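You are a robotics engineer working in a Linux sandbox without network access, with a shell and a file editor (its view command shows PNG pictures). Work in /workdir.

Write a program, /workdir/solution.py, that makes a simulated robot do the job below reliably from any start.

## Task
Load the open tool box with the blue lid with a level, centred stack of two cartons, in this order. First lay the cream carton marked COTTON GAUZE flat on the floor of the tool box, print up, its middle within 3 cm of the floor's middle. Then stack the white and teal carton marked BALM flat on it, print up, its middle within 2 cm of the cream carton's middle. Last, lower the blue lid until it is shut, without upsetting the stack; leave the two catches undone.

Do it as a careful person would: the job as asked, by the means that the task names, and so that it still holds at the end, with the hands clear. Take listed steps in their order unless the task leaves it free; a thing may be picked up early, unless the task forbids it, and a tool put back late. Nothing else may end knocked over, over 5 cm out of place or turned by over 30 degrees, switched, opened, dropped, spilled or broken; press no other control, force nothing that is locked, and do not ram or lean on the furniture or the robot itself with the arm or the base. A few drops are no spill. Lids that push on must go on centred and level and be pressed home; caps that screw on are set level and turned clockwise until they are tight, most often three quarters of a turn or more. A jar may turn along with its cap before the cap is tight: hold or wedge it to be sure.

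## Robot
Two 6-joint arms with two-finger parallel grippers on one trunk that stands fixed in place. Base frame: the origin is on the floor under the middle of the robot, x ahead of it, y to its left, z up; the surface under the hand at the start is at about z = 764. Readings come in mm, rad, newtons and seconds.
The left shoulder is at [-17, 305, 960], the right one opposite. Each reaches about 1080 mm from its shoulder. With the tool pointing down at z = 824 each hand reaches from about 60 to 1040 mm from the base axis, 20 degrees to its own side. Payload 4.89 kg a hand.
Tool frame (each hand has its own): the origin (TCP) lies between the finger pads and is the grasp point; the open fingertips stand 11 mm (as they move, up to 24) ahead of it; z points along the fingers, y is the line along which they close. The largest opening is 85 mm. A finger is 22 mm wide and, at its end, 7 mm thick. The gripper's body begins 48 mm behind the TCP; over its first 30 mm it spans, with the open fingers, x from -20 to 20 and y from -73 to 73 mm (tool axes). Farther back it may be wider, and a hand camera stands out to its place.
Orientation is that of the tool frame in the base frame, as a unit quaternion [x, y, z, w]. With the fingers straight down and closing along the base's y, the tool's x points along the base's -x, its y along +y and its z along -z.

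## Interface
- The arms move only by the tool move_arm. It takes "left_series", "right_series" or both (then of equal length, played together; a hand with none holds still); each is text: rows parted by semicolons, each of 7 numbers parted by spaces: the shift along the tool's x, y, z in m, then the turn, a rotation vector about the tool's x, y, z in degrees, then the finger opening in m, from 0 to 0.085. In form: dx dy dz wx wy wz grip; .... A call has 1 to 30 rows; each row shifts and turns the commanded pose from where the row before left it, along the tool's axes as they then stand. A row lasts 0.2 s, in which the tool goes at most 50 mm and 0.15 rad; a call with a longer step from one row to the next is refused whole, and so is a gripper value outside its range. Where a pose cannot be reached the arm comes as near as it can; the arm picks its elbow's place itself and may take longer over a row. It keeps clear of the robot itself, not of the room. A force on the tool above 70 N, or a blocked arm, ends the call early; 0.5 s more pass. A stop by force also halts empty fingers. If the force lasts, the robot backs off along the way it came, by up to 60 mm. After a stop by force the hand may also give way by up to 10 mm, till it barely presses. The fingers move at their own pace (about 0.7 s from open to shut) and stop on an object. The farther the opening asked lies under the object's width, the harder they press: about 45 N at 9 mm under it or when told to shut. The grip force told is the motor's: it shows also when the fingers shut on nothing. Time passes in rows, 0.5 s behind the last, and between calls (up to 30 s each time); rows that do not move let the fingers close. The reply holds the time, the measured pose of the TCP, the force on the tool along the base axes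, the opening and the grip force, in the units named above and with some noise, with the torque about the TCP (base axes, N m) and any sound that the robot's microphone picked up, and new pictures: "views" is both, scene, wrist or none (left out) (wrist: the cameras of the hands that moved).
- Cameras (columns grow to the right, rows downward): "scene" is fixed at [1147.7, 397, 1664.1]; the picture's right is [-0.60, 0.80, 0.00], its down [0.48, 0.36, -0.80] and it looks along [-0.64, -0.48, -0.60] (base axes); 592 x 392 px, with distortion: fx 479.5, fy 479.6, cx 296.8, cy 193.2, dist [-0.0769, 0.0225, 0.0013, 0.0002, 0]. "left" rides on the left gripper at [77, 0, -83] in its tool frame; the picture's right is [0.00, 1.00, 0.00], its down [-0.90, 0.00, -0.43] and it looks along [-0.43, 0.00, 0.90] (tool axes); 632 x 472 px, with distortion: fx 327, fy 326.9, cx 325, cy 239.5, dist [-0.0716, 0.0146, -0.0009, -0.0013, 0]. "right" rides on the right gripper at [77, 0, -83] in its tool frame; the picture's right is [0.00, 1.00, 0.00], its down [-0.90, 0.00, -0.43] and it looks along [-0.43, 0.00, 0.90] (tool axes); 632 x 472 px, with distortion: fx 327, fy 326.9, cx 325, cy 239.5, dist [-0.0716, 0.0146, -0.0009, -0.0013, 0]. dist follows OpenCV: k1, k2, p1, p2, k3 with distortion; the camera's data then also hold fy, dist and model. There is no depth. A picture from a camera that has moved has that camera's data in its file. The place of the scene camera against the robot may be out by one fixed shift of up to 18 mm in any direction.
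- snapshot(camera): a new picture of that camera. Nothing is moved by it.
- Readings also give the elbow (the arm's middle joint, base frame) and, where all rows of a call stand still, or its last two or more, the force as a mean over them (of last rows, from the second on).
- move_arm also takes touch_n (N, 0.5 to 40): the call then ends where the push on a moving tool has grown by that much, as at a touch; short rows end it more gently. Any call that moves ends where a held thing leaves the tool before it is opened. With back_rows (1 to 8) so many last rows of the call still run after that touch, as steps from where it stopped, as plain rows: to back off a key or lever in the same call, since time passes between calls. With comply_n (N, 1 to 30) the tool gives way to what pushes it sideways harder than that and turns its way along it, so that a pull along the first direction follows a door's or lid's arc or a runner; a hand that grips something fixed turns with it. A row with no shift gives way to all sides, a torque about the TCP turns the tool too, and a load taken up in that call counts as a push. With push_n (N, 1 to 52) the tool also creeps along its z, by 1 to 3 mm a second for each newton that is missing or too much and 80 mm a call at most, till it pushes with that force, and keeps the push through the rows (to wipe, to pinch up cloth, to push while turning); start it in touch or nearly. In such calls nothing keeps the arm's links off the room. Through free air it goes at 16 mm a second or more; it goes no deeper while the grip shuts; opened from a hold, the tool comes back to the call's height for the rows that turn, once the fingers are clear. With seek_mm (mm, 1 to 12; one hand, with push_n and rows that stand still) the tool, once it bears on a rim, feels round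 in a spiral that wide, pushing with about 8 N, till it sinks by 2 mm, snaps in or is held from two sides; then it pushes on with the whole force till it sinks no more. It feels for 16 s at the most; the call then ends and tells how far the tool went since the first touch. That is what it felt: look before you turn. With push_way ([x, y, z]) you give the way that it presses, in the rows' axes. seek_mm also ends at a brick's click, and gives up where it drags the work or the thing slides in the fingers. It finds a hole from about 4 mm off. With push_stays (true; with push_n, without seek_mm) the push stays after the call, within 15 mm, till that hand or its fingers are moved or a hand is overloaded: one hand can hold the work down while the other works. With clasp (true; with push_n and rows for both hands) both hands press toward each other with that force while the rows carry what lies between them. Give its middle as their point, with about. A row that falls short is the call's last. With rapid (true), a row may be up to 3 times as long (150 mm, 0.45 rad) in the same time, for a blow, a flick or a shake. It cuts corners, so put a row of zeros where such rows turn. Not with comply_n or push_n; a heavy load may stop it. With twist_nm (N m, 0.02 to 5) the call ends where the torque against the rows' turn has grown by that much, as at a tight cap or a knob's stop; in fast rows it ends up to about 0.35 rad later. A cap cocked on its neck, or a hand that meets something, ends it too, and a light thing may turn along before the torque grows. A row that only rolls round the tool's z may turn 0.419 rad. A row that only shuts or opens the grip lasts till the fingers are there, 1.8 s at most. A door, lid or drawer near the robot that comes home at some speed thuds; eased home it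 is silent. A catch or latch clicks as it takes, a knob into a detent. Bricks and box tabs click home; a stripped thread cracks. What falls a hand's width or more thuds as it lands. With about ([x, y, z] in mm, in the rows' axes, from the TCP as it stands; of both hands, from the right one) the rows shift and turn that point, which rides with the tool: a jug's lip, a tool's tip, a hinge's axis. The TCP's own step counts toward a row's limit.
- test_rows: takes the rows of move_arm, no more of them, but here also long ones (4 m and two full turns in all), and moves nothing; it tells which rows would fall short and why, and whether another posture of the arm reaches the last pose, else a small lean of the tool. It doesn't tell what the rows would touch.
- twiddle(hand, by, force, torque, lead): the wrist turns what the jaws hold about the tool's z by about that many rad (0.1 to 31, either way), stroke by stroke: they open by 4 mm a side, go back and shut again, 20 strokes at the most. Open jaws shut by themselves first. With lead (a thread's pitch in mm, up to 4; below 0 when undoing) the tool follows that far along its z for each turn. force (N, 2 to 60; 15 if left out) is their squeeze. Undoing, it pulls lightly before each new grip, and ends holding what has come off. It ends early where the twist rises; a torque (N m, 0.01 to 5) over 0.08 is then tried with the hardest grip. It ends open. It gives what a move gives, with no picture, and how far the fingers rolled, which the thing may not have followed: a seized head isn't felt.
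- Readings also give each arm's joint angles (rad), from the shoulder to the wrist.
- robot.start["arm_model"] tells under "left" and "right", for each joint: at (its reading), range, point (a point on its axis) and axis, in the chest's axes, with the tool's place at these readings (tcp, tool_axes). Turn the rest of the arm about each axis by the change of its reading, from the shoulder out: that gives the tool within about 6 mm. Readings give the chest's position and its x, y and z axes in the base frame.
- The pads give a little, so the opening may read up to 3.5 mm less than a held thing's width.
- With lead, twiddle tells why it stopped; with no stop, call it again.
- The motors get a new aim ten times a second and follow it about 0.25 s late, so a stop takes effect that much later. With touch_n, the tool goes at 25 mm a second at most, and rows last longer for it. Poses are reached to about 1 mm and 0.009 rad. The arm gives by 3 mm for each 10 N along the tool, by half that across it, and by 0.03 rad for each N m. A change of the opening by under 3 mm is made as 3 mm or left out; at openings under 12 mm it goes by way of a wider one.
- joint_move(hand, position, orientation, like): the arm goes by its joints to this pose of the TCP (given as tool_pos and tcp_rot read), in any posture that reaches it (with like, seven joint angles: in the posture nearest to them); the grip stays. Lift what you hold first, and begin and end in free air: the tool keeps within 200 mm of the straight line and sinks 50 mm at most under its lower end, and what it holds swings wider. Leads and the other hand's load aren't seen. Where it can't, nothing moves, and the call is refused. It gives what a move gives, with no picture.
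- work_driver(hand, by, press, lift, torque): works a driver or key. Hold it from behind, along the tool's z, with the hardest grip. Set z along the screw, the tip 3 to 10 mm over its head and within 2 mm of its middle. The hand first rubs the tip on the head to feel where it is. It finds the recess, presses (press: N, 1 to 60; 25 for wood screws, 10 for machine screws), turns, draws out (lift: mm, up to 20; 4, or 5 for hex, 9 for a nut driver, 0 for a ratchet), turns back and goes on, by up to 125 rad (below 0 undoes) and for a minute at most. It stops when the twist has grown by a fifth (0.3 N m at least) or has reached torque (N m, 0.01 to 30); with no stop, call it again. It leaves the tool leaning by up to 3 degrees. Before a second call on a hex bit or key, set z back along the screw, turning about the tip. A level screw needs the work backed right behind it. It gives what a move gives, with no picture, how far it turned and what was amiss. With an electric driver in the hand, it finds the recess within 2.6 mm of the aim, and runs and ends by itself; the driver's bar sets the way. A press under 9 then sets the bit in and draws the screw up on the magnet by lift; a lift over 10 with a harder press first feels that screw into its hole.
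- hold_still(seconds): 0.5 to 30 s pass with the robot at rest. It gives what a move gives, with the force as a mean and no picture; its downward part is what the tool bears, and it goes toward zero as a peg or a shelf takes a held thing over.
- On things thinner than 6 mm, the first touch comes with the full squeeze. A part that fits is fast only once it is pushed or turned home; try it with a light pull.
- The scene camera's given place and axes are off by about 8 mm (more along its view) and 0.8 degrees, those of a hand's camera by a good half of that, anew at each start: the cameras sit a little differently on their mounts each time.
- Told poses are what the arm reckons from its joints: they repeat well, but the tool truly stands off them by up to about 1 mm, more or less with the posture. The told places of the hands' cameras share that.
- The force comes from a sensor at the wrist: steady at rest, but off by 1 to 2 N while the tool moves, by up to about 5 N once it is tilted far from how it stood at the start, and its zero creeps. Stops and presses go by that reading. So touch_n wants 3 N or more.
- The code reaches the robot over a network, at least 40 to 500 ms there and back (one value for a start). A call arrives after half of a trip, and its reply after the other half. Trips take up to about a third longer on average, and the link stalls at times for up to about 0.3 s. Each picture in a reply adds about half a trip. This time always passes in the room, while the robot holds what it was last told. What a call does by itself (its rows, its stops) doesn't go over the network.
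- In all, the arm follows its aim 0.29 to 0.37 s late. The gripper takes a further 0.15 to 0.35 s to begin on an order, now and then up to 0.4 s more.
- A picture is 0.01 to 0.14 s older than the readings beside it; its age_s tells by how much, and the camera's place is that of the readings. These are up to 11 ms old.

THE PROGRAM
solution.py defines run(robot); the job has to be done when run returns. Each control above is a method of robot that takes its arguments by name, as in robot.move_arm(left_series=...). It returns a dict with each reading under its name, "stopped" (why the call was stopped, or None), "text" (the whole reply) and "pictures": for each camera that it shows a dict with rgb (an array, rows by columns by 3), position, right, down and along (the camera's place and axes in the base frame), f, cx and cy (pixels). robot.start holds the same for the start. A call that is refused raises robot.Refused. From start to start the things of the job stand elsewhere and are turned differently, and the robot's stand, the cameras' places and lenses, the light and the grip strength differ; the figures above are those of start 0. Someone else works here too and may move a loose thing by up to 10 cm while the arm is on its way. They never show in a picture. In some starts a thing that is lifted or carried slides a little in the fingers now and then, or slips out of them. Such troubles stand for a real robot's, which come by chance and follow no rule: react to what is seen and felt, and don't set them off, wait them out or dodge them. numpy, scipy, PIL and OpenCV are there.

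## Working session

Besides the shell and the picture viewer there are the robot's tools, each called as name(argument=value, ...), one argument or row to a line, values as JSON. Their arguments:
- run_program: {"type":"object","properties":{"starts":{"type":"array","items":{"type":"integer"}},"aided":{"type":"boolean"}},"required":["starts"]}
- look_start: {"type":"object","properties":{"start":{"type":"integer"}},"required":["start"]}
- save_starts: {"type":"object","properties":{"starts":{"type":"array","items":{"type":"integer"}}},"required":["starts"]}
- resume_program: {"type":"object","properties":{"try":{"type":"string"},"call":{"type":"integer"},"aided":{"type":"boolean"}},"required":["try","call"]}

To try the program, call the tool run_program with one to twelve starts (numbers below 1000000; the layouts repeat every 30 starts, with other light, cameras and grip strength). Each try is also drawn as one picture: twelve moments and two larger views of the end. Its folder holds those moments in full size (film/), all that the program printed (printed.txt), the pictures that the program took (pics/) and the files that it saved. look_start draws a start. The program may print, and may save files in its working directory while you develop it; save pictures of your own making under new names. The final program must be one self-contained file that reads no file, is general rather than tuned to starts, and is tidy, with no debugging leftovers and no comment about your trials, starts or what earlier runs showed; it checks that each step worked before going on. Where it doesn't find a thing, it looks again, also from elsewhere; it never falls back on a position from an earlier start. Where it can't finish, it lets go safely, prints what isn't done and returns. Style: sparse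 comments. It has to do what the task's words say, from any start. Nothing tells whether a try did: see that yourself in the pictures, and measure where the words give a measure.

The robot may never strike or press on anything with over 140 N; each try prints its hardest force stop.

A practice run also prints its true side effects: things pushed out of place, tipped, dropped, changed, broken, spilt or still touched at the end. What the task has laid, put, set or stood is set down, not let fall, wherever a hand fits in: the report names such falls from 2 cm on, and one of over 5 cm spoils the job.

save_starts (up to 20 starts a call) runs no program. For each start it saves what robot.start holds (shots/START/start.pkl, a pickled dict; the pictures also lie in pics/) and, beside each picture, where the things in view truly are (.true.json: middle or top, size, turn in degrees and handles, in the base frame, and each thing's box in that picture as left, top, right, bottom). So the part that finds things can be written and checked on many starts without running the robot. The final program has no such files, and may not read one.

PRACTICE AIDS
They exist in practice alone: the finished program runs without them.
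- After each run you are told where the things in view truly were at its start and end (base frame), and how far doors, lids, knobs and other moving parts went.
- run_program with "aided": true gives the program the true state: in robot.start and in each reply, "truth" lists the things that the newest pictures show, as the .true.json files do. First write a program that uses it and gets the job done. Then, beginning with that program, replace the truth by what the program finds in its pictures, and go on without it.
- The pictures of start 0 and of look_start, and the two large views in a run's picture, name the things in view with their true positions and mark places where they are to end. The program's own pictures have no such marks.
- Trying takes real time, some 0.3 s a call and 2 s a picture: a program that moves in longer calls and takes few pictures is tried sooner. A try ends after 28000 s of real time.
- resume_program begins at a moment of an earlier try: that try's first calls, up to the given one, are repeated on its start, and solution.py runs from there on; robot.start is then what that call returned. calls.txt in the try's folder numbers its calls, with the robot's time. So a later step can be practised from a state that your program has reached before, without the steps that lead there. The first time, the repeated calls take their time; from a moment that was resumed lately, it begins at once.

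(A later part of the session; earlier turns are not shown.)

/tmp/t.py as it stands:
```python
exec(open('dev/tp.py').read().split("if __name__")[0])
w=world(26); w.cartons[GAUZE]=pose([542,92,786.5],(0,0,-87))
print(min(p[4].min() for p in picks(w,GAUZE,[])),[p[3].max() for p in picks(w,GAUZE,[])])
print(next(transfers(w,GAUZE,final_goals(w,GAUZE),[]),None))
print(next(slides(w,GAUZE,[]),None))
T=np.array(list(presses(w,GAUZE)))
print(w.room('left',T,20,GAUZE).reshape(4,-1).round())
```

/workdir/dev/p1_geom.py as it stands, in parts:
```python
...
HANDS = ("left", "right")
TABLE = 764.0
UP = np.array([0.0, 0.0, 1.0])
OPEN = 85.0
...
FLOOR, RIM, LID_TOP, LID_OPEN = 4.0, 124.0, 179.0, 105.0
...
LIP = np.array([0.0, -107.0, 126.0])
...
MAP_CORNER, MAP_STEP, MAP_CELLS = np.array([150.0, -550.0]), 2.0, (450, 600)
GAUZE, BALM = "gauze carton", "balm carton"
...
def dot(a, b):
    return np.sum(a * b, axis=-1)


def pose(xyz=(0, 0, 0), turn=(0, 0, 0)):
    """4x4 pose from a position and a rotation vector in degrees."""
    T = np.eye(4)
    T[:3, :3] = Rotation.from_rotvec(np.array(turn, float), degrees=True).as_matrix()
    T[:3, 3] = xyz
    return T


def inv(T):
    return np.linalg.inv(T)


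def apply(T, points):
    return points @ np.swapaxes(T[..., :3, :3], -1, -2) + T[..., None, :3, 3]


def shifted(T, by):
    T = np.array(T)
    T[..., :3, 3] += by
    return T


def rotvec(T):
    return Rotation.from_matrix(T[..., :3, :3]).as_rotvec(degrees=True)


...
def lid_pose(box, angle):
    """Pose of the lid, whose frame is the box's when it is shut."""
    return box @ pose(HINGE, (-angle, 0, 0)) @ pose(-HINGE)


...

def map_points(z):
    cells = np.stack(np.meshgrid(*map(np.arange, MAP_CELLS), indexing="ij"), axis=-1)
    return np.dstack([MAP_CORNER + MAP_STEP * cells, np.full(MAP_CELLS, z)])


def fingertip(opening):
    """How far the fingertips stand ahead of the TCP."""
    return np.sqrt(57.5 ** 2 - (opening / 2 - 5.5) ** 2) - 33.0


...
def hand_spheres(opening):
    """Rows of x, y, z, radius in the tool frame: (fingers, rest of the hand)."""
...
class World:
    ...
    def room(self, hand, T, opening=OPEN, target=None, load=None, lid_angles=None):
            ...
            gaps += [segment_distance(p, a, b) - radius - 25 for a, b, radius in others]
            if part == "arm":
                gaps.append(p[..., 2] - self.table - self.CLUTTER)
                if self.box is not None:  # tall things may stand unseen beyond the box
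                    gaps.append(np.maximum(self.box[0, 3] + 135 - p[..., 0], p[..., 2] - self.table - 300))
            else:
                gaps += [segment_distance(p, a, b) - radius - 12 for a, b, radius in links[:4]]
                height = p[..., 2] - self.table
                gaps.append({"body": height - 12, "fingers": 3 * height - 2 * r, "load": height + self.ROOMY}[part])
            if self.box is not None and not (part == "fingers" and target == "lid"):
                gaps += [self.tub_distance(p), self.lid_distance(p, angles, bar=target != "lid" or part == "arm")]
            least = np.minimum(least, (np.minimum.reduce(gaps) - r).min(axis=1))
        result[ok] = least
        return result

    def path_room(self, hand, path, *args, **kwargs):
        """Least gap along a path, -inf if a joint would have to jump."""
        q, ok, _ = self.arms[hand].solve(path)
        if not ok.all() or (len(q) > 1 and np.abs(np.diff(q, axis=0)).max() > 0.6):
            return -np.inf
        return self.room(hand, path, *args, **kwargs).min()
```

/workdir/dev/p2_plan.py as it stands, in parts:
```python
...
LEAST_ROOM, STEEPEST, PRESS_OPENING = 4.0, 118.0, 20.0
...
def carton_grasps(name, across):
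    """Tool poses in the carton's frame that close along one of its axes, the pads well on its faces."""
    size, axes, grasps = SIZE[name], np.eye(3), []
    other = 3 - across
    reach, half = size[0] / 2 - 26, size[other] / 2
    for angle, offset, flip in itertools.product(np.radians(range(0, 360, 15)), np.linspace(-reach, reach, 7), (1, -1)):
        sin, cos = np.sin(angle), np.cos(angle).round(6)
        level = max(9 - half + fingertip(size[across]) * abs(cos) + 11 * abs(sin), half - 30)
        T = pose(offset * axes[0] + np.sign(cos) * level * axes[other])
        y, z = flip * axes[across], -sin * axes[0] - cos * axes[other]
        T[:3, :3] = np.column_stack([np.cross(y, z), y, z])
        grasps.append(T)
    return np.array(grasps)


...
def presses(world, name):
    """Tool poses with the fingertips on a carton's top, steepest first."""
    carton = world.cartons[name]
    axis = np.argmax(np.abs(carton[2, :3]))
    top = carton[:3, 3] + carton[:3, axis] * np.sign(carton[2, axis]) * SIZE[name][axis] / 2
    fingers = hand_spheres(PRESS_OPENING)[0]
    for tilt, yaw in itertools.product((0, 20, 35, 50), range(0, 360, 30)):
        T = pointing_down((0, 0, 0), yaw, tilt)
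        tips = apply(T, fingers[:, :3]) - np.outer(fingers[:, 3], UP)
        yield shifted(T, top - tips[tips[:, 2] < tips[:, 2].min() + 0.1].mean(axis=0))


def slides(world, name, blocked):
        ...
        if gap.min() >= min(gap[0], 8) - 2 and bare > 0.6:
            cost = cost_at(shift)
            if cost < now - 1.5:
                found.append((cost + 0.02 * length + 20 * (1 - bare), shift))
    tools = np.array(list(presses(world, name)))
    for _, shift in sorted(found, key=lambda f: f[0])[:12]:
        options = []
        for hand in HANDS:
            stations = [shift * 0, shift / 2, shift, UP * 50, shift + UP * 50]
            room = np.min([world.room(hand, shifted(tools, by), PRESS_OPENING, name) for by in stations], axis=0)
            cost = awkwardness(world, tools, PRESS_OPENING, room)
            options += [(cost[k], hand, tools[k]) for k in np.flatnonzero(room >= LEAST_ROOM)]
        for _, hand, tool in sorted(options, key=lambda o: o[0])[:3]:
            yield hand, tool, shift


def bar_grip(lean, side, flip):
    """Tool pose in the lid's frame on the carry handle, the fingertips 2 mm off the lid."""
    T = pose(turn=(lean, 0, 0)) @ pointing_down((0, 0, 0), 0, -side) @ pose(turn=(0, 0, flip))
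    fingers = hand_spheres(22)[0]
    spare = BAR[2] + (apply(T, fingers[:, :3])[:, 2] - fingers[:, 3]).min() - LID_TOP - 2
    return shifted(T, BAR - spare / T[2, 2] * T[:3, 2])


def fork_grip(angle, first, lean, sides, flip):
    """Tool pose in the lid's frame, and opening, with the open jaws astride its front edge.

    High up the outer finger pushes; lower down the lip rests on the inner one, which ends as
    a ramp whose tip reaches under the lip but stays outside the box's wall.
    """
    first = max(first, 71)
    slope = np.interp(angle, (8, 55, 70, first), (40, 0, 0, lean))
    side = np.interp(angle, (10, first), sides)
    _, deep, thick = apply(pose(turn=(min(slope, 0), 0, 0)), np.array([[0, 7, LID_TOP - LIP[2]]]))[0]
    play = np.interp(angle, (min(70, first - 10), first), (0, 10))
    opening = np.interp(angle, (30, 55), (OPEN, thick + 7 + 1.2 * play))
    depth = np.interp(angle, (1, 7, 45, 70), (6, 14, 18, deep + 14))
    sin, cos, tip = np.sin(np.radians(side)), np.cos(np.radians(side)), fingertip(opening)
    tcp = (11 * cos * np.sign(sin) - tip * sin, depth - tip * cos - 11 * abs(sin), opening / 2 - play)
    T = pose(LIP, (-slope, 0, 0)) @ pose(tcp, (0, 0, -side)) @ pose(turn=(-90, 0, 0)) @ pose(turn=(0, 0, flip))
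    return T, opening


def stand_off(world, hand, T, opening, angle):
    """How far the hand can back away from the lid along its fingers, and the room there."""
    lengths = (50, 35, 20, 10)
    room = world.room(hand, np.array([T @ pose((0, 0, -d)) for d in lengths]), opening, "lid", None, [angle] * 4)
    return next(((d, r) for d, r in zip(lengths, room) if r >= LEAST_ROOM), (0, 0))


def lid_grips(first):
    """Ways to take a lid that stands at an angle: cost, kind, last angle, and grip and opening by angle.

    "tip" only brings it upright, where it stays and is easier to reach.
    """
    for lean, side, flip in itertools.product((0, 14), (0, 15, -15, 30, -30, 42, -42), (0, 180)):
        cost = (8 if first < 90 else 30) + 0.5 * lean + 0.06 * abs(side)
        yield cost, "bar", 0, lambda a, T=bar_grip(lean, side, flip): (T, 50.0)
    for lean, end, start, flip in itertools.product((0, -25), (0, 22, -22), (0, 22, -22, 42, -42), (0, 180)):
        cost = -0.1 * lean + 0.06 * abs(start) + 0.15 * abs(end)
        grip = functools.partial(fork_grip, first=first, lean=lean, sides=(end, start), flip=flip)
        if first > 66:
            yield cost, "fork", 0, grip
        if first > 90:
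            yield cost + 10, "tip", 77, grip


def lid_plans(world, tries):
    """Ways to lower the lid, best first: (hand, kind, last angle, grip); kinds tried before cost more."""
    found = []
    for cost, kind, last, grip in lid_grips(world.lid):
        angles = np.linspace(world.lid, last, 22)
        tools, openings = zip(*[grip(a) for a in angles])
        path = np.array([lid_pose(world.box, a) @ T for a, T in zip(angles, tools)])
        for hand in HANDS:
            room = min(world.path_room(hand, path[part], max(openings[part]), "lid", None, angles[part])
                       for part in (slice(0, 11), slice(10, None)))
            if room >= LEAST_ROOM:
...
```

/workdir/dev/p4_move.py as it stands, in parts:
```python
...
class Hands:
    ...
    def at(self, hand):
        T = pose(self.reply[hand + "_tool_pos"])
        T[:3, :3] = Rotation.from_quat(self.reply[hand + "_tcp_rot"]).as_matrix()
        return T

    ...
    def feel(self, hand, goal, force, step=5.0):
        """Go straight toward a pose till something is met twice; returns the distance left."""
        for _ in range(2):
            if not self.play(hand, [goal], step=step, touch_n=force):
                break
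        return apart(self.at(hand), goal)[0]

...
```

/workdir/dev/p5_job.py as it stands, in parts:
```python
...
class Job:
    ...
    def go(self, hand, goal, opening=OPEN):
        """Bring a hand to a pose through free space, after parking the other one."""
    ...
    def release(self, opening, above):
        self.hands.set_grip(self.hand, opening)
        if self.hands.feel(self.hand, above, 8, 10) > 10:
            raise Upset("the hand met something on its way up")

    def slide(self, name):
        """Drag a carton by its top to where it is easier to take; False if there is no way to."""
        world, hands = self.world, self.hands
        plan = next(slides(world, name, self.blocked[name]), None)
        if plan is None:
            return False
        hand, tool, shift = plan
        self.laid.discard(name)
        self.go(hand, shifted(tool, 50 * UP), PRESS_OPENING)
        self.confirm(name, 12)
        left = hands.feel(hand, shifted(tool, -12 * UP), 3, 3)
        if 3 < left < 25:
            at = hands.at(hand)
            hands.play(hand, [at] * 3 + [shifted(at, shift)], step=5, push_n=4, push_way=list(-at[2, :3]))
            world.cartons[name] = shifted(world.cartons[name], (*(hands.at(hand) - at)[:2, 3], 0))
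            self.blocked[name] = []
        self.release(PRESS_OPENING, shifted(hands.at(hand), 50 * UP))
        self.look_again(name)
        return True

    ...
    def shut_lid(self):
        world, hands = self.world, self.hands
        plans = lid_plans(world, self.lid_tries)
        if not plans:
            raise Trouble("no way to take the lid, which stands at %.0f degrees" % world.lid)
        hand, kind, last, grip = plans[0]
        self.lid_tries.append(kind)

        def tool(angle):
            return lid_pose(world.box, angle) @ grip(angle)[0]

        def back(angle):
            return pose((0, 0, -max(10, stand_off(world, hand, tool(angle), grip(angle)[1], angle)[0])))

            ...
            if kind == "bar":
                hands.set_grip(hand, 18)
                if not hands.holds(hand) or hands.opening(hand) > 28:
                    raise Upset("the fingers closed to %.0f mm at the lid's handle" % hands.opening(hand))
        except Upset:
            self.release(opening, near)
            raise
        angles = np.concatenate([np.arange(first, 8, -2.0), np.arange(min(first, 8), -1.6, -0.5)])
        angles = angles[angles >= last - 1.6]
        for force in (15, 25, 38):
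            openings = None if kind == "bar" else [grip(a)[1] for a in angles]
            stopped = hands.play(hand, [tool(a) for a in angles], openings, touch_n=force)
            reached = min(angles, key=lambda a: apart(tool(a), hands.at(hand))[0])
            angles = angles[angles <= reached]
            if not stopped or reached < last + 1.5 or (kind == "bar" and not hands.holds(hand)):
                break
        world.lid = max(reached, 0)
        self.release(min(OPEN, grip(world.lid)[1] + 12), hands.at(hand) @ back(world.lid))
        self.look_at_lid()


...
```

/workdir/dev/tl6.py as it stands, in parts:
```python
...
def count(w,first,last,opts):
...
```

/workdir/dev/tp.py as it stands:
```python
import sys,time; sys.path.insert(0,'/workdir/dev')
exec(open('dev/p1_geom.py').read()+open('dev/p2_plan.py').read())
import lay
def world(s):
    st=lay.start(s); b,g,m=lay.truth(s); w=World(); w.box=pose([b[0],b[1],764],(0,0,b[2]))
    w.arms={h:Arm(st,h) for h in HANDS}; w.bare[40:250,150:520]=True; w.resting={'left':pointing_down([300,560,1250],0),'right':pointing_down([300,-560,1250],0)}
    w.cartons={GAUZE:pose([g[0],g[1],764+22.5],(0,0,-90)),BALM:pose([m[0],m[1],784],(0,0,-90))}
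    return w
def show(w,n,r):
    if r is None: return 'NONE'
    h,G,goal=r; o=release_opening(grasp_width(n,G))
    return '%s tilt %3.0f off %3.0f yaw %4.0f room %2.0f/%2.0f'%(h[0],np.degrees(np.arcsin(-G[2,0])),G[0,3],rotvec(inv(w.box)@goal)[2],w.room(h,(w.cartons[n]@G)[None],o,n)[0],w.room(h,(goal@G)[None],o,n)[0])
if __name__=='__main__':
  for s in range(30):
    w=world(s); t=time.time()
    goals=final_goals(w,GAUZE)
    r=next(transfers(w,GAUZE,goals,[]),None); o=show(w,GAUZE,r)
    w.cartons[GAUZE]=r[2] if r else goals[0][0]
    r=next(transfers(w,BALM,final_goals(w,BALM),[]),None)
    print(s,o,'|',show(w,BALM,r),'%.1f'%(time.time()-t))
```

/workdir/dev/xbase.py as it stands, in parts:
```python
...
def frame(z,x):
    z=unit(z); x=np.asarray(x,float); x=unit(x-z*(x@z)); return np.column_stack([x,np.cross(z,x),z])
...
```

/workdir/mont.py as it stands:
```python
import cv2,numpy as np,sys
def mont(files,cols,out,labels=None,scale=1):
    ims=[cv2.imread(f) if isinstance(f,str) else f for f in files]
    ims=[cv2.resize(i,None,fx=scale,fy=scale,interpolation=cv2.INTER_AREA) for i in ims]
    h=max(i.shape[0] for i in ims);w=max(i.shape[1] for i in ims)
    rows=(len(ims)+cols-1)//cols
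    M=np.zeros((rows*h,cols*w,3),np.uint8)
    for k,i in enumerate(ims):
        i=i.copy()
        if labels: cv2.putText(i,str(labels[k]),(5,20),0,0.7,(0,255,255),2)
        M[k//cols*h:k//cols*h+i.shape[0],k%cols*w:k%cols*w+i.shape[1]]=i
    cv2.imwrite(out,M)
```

resume_program(
  try="012_start1",
  call=96,
  aided=true,
)

```text
start 1: the program ran to its end; ended at 279 s after 10 calls; force stops 0; side effects: none; picture: runs/013_start1/film.png
truly, at the start (base frame, mm): gauze box middle [437.0, 80.0, 786.0], turned -90.0 degrees; tool box top [757.0, -94.0, 768.0], turned 178.0 degrees; balm box middle [292.0, 37.0, 784.0], turned -90.0 degrees; tool box lid middle [752.0, -269.0, 983.0], turned to 105.0 degrees (shut 0.0, open 105.0); right tool box catch middle [649.0, 43.0, 855.0], turned to 100.0 degrees (shut 0.0, open 100.0)
truly, at the end (base frame, mm): gauze box middle [757.0, -93.0, 790.0], turned 178.0 degrees; tool box lid middle [757.0, -91.0, 930.0], turned to -0.0 degrees (shut 0.0, open 105.0); left tool box catch middle [873.0, 38.0, 855.0], turned to 100.0 degrees (shut 0.0, open 100.0); tool box middle [757.0, -94.0, 826.0], turned 178.0 degrees; rubber mallet middle [660.0, 200.0, 793.0], turned 6.0 degrees; spray bottle middle [980.0, 100.0, 899.0], turned -70.0 degrees; sponge middle [980.0, 270.0, 780.0]; white foot panel middle [670.0, 379.0, 778.0], turned 86.0 degrees
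truly, parts that move: tool box lid turns from 0 (shut) to 105 (open) degrees: 105 at the start, -0 to 105 on the way, -0 at the end; right tool box catch turns from 0 (shut) to 100 (open) degrees: 100 at the start, 100 to 100 on the way, 100 at the end; left tool box catch turns from 0 (shut) to 100 (open) degrees: 100 at the start, 100 to 100 on the way, 100 at the end; spray bottle trigger turns from 0 (shut) to 20 (open) degrees: -0 at the start, -0 to -0 on the way, -0 at the end
[1.2] [ -4.3 -88.8 160.2] [1.5, 7.0, 5.1] []
[ -6.07302961 -87.04385863 158.87180053]
[-0.0] [ -2.2 -88.9 160.8] [0.9, 1.0, 0.6] ['heard: thud']
[-0.0] [ -1.  -91.4 162.5] [0.5, 1.1, 0.6] []
[-0.0] [  0.6 -94.5 164.4] [0.9, 0.8, 0.9] []
[-0.0] [  1.9 -97.7 166.4] [1.0, 0.7, 0.9] []
```

```bash
cd /workdir; python3 - <<'E'
s=open('dev/p2_plan.py').read()
a=s.index('def fork_grip'); b=s.index('def stand_off')
s=s[:a]+'''def fork_grip(angle, first, lean, sides, flip):
    """Tool pose in the lid's frame, and opening, with the open jaws astride its front edge.

    High up the outer finger pushes; lower down the lip rests on the inner one, which ends as
    a ramp whose tip reaches under the lip but stays outside the box's wall.
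    """
    slope = np.interp(angle, (8, 55, 70, max(first, 71)), (40, 0, 0, lean))
    side = np.interp(angle, (10, first), sides)
    along = np.interp(angle, (10, 50), (0, -np.clip(side, -35, 35)))
    _, deep, thick = apply(pose(turn=(min(slope, 0), 0, 0)), np.array([[0, 7, LID_TOP - LIP[2]]]))[0]
    play = np.interp(angle, (min(70, first - 10), first), (0, 10))
    opening = np.interp(angle, (30, 55), (OPEN, thick + 7 + 1.2 * play))
    depth = np.interp(angle, (1.5, 4, 8, 45, 70), (3.5, 8, 14, 18, deep + 14))
    sin, cos, tip = np.sin(np.radians(side)), np.cos(np.radians(side)), fingertip(opening)
    tcp = (along + 11 * cos * np.clip(side / 15, -1, 1) - tip * sin, depth - tip * cos - 11 * abs(sin), opening / 2 - play)
    T = pose(LIP, (-slope, 0, 0)) @ pose(tcp, (0, 0, -side)) @ pose(turn=(-90, 0, 0)) @ pose(turn=(0, 0, flip))
    return T, opening


'''+s[b:]
a=s.index('def lid_grips')
s=s[:a]+'''def lid_grips(first):
    """Ways to take a lid that stands at an angle: cost, kind, and grip and opening by angle."""
    for lean, side, flip in itertools.product((0, 8, 15), (0, 15, -15, 30, -30, 42, -42), (0, 180)):
        yield 12 + 0.4 * lean + 0.06 * abs(side), "bar", lambda a, T=bar_grip(lean, side, flip): (T, 50.0)
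    if first > 66:
        for lean, end, start, flip in itertools.product((0, -15, -30), (0, 20, -20), (0, 22, -22, 42, -42), (0, 180)):
            grip = functools.partial(fork_grip, first=first, lean=lean, sides=(end, start), flip=flip)
            yield -0.1 * lean + 0.06 * abs(start) + 0.15 * abs(end), "fork", grip


def lid_plans(world, tries):
    """Ways to lower the lid, best first: (hand, kind, grip); kinds tried before cost more."""
    angles, found = np.linspace(world.lid, 0, 22), []
    lids = np.array([lid_pose(world.box, a) for a in angles])
    for cost, kind, grip in lid_grips(world.lid):
        tools, openings = zip(*[grip(a) for a in angles])
        path = lids @ np.array(tools)
        for hand in HANDS:
            room = min(world.path_room(hand, path[part], max(openings[part]), "lid", None, angles[part])
                       for part in (slice(0, 11), slice(10, None)))
            if room >= LEAST_ROOM:
                (before, near), (after, far) = (stand_off(world, hand, path[k], openings[k], angles[k]) for k in (0, -1))
                if before >= 20 and after:
                    total = cost + 12 * tries.count(kind) + 80 / min(room, near, far, 12) + 200 / before + 40 / after
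                    found.append((total, hand, kind, grip))
    return [f[1:] for f in sorted(found, key=lambda f: f[0])]
'''
s=s.replace("max(9 - half","max(6 - half")
s=s.replace('''            stations = [shift * 0, shift / 2, shift, UP * 50, shift + UP * 50]
            room = np.min([world.room(hand, shifted(tools, by), PRESS_OPENING, name) for by in stations], axis=0)
''','''            stations = [shifted(tools, part * shift) @ pose((0, 0, -back)) for part in (0, 0.5, 1) for back in (0, 25, 50)]
            room = np.min([world.room(hand, T, PRESS_OPENING, name) for T in stations], axis=0)
''')
s=s.replace("itertools.product((0, 20, 35, 50), range(0, 360, 30))","itertools.product((0, 20, -20, 35, -35, 50), range(0, 360, 30))")
s=s.replace("Tool poses with the fingertips on a carton's top, steepest first.","Tool poses with the fingertips on the middle of a carton's top.")
open('dev/p2_plan.py','w').write(s)
s=open('dev/p1_geom.py').read()
s=s.replace('"fingers": 3 * height - 2 * r','"fingers": 4 * height - 3 * r')
open('dev/p1_geom.py','w').write(s)
s=open('dev/p5_job.py').read()
s=s.replace("hand, kind, last, grip = plans[0]","hand, kind, grip = plans[0]").replace("        angles = angles[angles >= last - 1.6]\n","").replace("reached < last + 1.5","reached < 1")
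s=s.replace("self.release(min(OPEN, grip(world.lid)[1] + 12), hands","self.release(grip(world.lid)[1], hands")
s=s.replace('''        self.go(hand, shifted(tool, 50 * UP), PRESS_OPENING)''','''        back = pose((0, 0, -50))
        self.go(hand, tool @ back, PRESS_OPENING)''').replace("hands.feel(hand, shifted(tool, -12 * UP), 3, 3)","hands.feel(hand, tool @ pose((0, 0, 14)), 3, 3)").replace("if 3 < left < 25:","if 3 < left < 28:").replace("self.release(PRESS_OPENING, shifted(hands.at(hand), 50 * UP))","self.release(PRESS_OPENING, hands.at(hand) @ back)")
open('dev/p5_job.py','w').write(s)
s=open('dev/aid2.py').read(); s=s.replace("p[0][3]","p[0][2]"); open('dev/aid2.py','w').write(s)
E
cat > dev/tl4.py <<'E'
exec(open('dev/tp.py').read().split("if __name__")[0])
for s in range(30):
    w=world(s); w.cartons={}; t=time.time()
    P=lid_plans(w,[]); p=P[0] if P else None
    print(s,sum(p[1]=='fork' for p in P),sum(p[1]=='bar' for p in P),p and (p[0][0],p[1],getattr(p[2],'keywords',None) and list(p[2].keywords.values())[1:] or p[2](0)[0][:3,2].round(2).tolist()),'%.1f'%(time.time()-t))
E
python3 dev/tl4.py; python3 /tmp/t.py | head -8
```

```text
0 20 3 ('r', 'fork', [0, (0, 0), 0]) 1.0
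1 7 1 ('l', 'fork', [-15, (-20, -42), 180]) 0.7
2 8 2 ('l', 'fork', [-15, (0, -42), 180]) 0.8
3 17 4 ('l', 'fork', [0, (0, -22), 0]) 1.0
4 49 1 ('r', 'fork', [0, (0, 0), 0]) 1.2
5 0 3 ('l', 'bar', [-0.26, 0.25, -0.93]) 0.7
6 14 5 ('l', 'fork', [0, (0, -22), 0]) 0.8
7 13 4 ('l', 'fork', [0, (-20, -42), 180]) 0.7
8 11 2 ('l', 'fork', [0, (-20, -42), 180]) 0.7
9 18 3 ('r', 'fork', [0, (-20, 0), 0]) 0.8
10 25 0 ('r', 'fork', [-15, (0, 42), 0]) 0.8
11 11 2 ('l', 'fork', [0, (-20, -42), 180]) 0.7
12 37 0 ('r', 'fork', [0, (0, 0), 0]) 1.1
13 6 2 ('r', 'fork', [0, (-20, 0), 0]) 0.6
14 28 0 ('r', 'fork', [0, (0, 0), 0]) 0.9
15 28 0 ('l', 'fork', [0, (0, -42), 180]) 1.0
16 6 0 ('r', 'fork', [0, (-20, 0), 0]) 0.7
17 25 5 ('l', 'fork', [-15, (0, -22), 0]) 1.0
18 0 2 ('r', 'bar', [-0.67, 0.19, -0.72]) 0.4
19 5 0 ('l', 'fork', [0, (-20, -22), 0]) 0.7
20 32 2 ('r', 'fork', [0, (0, 0), 0]) 1.2
21 40 0 ('r', 'fork', [0, (0, 42), 0]) 1.0
22 18 0 ('r', 'fork', [0, (0, 0), 0]) 0.9
23 27 4 ('l', 'fork', [-15, (0, -22), 0]) 1.0
24 8 2 ('l', 'fork', [-15, (0, -42), 180]) 0.8
25 11 2 ('l', 'fork', [0, (-20, -42), 180]) 0.7
26 13 0 ('r', 'fork', [-15, (0, -42), 180]) 0.9
27 0 2 ('r', 'bar', [-0.67, 0.19, -0.72]) 0.3
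28 18 0 ('r', 'fork', [0, (0, 0), 0]) 1.0
29 22 2 ('r', 'fork', [0, (-20, 0), 180]) 0.9
17.45866266461097 [np.float64(1.5971244663147672), np.float64(-0.8687620417345947)]
None
('left', array([[ 4.09576022e-01, -8.66025404e-01,  2.86788218e-01,
         5.39099845e+02],
       [-7.09406480e-01, -5.00000000e-01, -4.96731765e-01,
         9.70232161e+01],
       [ 5.73576436e-01,  0.00000000e+00, -8.19152044e-01,
         8.34059553e+02],
```

```bash
cd /workdir; cat > dev/p3a_view.py <<'E'


# ---------------------------------------------------------------- pictures

class View:
    """An undistorted picture of a hand camera, with the hand itself masked out."""
    BORDER = 24

    def __init__(self, picture, tool, opening, mount):
        self.tool, self.opening = tool, opening
        self.told = pose(picture["position"])
        axes = np.column_stack([picture["right"], picture["down"], picture["along"]])
        self.told[:3, :3] = Rotation.from_matrix(axes).as_matrix()
        self.focal = np.array([picture["f"], picture.get("fy", picture["f"])])
        self.centre = np.array([picture["cx"], picture["cy"]]) + self.BORDER
        raw, flat = (np.array([[self.focal[0], 0, c[0]], [0, self.focal[1], c[1]], [0, 0, 1]])
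                     for c in (self.centre - self.BORDER, self.centre))
        rows, columns = picture["rgb"].shape[:2]
        size = (columns + 2 * self.BORDER, rows + 2 * self.BORDER)
        u, v = cv2.initUndistortRectifyMap(raw, np.array(picture.get("dist", [0.0] * 5)), None, flat, size, cv2.CV_32F)
        self.rgb = cv2.remap(picture["rgb"], u, v, cv2.INTER_CUBIC, borderMode=cv2.BORDER_REPLICATE)
        self.frame = (u > 2) & (v > 2) & (u < columns - 3) & (v < rows - 3)
        self.log = np.log(cv2.GaussianBlur(self.rgb.astype(np.float32), (0, 0), 0.7) + 16)
        self.place(mount)

    def place(self, mount):
        """Set the camera's pose from its measured offset on the mount, or None while that is unknown."""
        self.T = self.told if mount is None else self.told @ mount
        spheres = np.concatenate(hand_spheres(self.opening))
        spheres = spheres[spheres[:, 2] > -70]
        uv, depth = self.project(apply(self.tool, spheres[:, :3]))
        free = self.frame.astype(np.uint8)
        for at, radius in zip(uv, (spheres[:, 3] + (9 if mount is None else 3)) * self.focal[0] / depth):
            cv2.circle(free, tuple(np.clip(at, -2000, 2000).astype(int).tolist()), int(radius), 0, -1)
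        self.free = free.astype(np.float32)

    def project(self, points):
        q = (points - self.T[:3, 3]) @ self.T[:3, :3]
        depth = np.maximum(q[..., 2], 1)
        return q[..., :2] / depth[..., None] * self.focal + self.centre, depth

    def rays(self, uv):
        """Directions in the camera's frame."""
        return np.concatenate([(uv - self.centre) / self.focal, np.ones(uv.shape[:-1] + (1,))], axis=-1)

    def sees(self, points, solids=()):
        """Which points are in the picture and not behind the hand or one of the solids (pose, half size)."""
        uv, depth = self.project(points)
        seen = (sample(self.free, uv) > 0.99) & (depth > 20)
        for T, half in solids:
            eye = apply(inv(T), self.T[None, :3, 3])[0]
            way = (points[seen] - T[:3, 3]) @ T[:3, :3] - eye + 1e-9
            a, b = (-half - eye) / way, (half - eye) / way
            enter, leave = np.minimum(a, b).max(axis=-1), np.maximum(a, b).min(axis=-1)
            seen[seen] = (enter > leave) | (enter > 0.995) | (leave < 0)
        return seen

    @functools.cached_property
    def colour(self):
        """Lightness, redness and yellowness, scaled to like contrast."""
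        r, g, b = np.moveaxis(self.log, -1, 0)
        return np.dstack([(r + g + b) / 3, 2 * (r - g), g - b])

    @functools.cached_property
    def blue(self):
        return np.clip((self.log[..., 2] - self.log[..., :2].max(axis=-1)) / 0.5, 0, 1)

    @functools.cached_property
    def edges(self):
        return edge_field(self.colour, 0.012)


def sample(image, uv):
    """Interpolated values of an image at an array of places; zero outside it."""
    flat = np.clip(uv.reshape(-1, 2), -9, 9000).astype(np.float32)
    grid = np.resize(flat, (len(flat) // 1024 + 1, 1024, 2))
    values = cv2.remap(image, grid, None, cv2.INTER_LINEAR)
    return values.reshape(-1, *image.shape[2:])[:len(flat)].reshape(uv.shape[:-1] + image.shape[2:])


def edge_field(image, faint):
    """Edge direction as cosine and sine of the doubled angle of the gradient; faint edges count half."""
    du, dv = (cv2.Sobel(image, cv2.CV_32F, *order, scale=1 / 8) for order in ((1, 0), (0, 1)))
    uu, vv, uv = dot(du, du), dot(dv, dv), dot(du, dv)
    return np.dstack([uu - vv, 2 * uv]) / (uu + vv + faint ** 2)[..., None]


def calibrate(views):
    """The camera's offset on its mount and the table's height, from matching the table between views."""
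    sift, points, found = cv2.SIFT_create(contrastThreshold=0.015), map_points(TABLE, 1.5), []
    for view in views:
        uv = view.project(points)[0]
        mask = cv2.erode(view.sees(points).astype(np.uint8), np.ones((7, 7)))
        keys, features = sift.detectAndCompute(cv2.cvtColor(sample(view.rgb, uv), cv2.COLOR_RGB2GRAY), mask)
        if len(keys) > 10:
            places = np.array([key.pt for key in keys])
            found.append((view.told, places, features, view.rays(sample(uv.astype(np.float32), places))))
    pairs = []
    for (A, at_a, features_a, rays_a), (B, at_b, features_b, rays_b) in itertools.combinations(found, 2):
        near = np.hypot(*(at_a.T[:, :, None] - at_b.T[:, None])) < 24
        matches = cv2.BFMatcher().knnMatch(features_a, features_b, 2, mask=near.astype(np.uint8))
        good = [m[0] for m in matches if len(m) == 2 and m[0].distance < min(220, 0.7 * m[1].distance)]
        pairs.append((A, rays_a[[m.queryIdx for m in good]], B, rays_b[[m.trainIdx for m in good]]))
    if sum(len(pair[1]) for pair in pairs) < 40:
        return None

    def misfit(x):
        def hit(told, rays):
            T = told @ pose(x[:3], x[3:6])
            ways = rays @ T[:3, :3].T
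            return T[:2, 3] + ways[:, :2] * (TABLE + x[6] - T[2, 3]) / ways[:, 2:]
        return np.concatenate([(hit(A, a) - hit(B, b)).ravel() for A, a, B, b in pairs] + [x / (5, 5, 5, 0.5, 0.5, 0.5, 1)])

    x = np.zeros(7)
    for scale in (5, 2, 0.7):
        x = least_squares(misfit, x, loss="cauchy", f_scale=scale).x
    return (pose(x[:3], x[3:6]), TABLE + x[6]) if np.median(np.abs(misfit(x))) < 1.2 else None
E
python3 - <<'E'
s=open('/workdir/dev/p1_geom.py').read()
a=s.index('def map_points'); b=s.index('def fingertip')
s=s[:a]+'''def map_points(z, step=MAP_STEP):
    """The table's grid at a height; rows go along x and columns along y."""
    x, y = np.meshgrid(*[low + np.arange(0, n * MAP_STEP, step) for low, n in zip(MAP_CORNER, MAP_CELLS)], indexing="ij")
    return np.dstack([x, y, np.full_like(x, z)])


'''+s[b:]
open('/workdir/dev/p1_geom.py','w').write(s)
E
cat > dev/data.py <<'E'
import sys,time,glob,pickle,os; sys.path.insert(0,'/workdir'); sys.path.insert(0,'/workdir/dev')
from mont import mont
for f in('p1_geom','p2_plan','p3a_view','p3b_fit','p3c_eyes'):
    if os.path.exists('/workdir/dev/%s.py'%f): exec(compile(open('/workdir/dev/%s.py'%f).read(),f,'exec'))
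KEY={GAUZE:'gauze box',BALM:'balm box'}
def load(run):
    S=pickle.load(open('/workdir/runs/%s/shots.pkl'%run,'rb')); return S
def mounts(run,S=None):
    f='/workdir/runs/%s/mounts.pkl'%run
    if not os.path.exists(f):
        S=S or load(run); M={}
        for h in HANDS:
            V=[View(s['pic'],s['tool'],s['opening'],None) for s in S if s['cam']==h][:4]
            M[h]=calibrate(V)
        pickle.dump(M,open(f,'wb'))
    return pickle.load(open(f,'rb'))
def views(run):
    S=load(run); M=mounts(run,S)
    for s in S: s['view']=View(s['pic'],s['tool'],s['opening'],M[s['cam']][0])
    return S
def true_box(s):
    l=s['truth']['tool box lid']; a=np.arctan2(-l['axis'][1],-l['axis'][0])
    return pose([l['pivot'][0]+106*np.sin(a),l['pivot'][1]-106*np.cos(a),764],(0,0,np.degrees(a))),l['now']
def true_carton(s,n):
    t=s['truth'][KEY[n]]; return pose(t['centre'],(0,0,t['yaw']))
RUNS=sorted(os.path.basename(os.path.dirname(p)) for p in glob.glob('/workdir/runs/01[12]_*/shots.pkl'))
E
cat > /tmp/t.py <<'E'
exec(open('dev/data.py').read())
for r in RUNS:
    t=time.time(); M=mounts(r); print(r,[(m[0][:3,3].round(1).tolist(),rotvec(m[0]).round(2).tolist(),round(m[1]-764,1)) if m else None for m in M.values()],round(time.time()-t,1))
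S=views('012_start1'); out=[];lab=[]
for k,s in enumerate(S):
    if k in(1,2,3,5,6,7,8,9,10,11,len(S)-3,len(S)-1):
        v=s['view']; im=v.rgb[...,::-1].copy(); c,_=cv2.findContours((v.free>.5).astype(np.uint8),cv2.RETR_LIST,cv2.CHAIN_APPROX_NONE); cv2.drawContours(im,c,-1,(0,255,0),1)
        out.append(im); lab.append('%d '%k+s['tag'][-22:])
mont(out,4,'/tmp/m.png',lab,0.6)
E
python3 /tmp/t.py
```

```text
011_start0 [([0.5, 5.6, -3.6], [-0.17, -0.01, 0.16], np.float64(2.8)), ([6.2, 0.8, -0.7], [-0.22, 0.13, 0.64], np.float64(-2.7))] 3.5
011_start12 [([4.7, 2.6, -8.1], [-0.14, 0.19, 0.02], np.float64(-2.0)), ([1.3, 5.8, -6.5], [0.08, -0.09, 0.71], np.float64(0.3))] 2.4
011_start2 [([1.4, -2.3, -6.0], [-0.15, -0.22, 0.4], np.float64(-0.4)), ([-3.2, 1.3, 1.4], [-0.14, 0.15, 0.3], np.float64(-1.8))] 3.9
011_start5 [([-0.6, 3.2, 0.9], [-0.06, -0.2, 0.39], np.float64(-3.6)), ([-4.7, -1.7, 3.2], [-0.11, 0.42, -0.13], np.float64(0.1))] 3.0
012_start1 [([0.6, 0.2, -0.0], [-0.02, 0.16, -0.38], np.float64(-0.5)), ([1.0, -5.3, -1.3], [0.04, 0.75, -0.13], np.float64(2.1))] 3.9
012_start10 [([1.1, 1.1, -1.2], [0.04, -0.18, 0.01], np.float64(2.1)), ([-0.7, 0.3, -5.6], [-0.22, -0.11, 0.19], np.float64(1.7))] 2.5
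012_start18 [([4.5, -4.0, 0.3], [0.16, -0.4, -0.08], np.float64(-1.0)), ([4.7, 1.6, 0.4], [0.17, -0.22, 0.11], np.float64(-0.6))] 2.5
012_start19 [([0.2, 4.7, 0.2], [-0.12, -0.32, 0.4], np.float64(0.0)), ([1.8, 0.4, -8.9], [-0.34, 0.16, -0.2], np.float64(-0.9))] 4.6
012_start20 [([5.4, 0.1, 11.6], [0.26, -0.11, 0.08], np.float64(-3.7)), ([-2.7, -3.1, -14.1], [0.07, -0.45, 0.2], np.float64(-2.6))] 2.6
012_start21 [([3.3, -0.5, 0.9], [0.03, -0.03, 0.01], np.float64(3.6)), ([1.3, -0.8, 10.8], [-0.06, -0.04, 0.18], np.float64(-4.7))] 2.4
012_start26 [([4.5, 0.5, -5.2], [0.14, 0.54, -0.13], np.float64(-2.0)), ([-0.0, 1.2, 0.3], [-0.17, 0.06, -0.67], np.float64(-0.3))] 2.7
012_start27 [([-4.0, -4.3, -1.7], [0.54, -0.31, 0.25], np.float64(3.2)), ([-3.9, -3.3, 9.9], [-0.46, -0.24, -0.09], np.float64(0.7))] 3.7
012_start3 [([0.0, 0.9, -2.3], [-0.11, -0.36, -0.13], np.float64(-3.3)), ([-3.6, 3.6, 8.0], [0.34, 0.12, 0.23], np.float64(-1.2))] 2.8
012_start7 [([0.3, -0.5, -2.2], [0.05, -0.06, 0.43], np.float64(0.6)), ([-0.3, -1.8, -1.7], [-0.18, 0.11, 0.14], np.float64(-0.0))] 3.0
```

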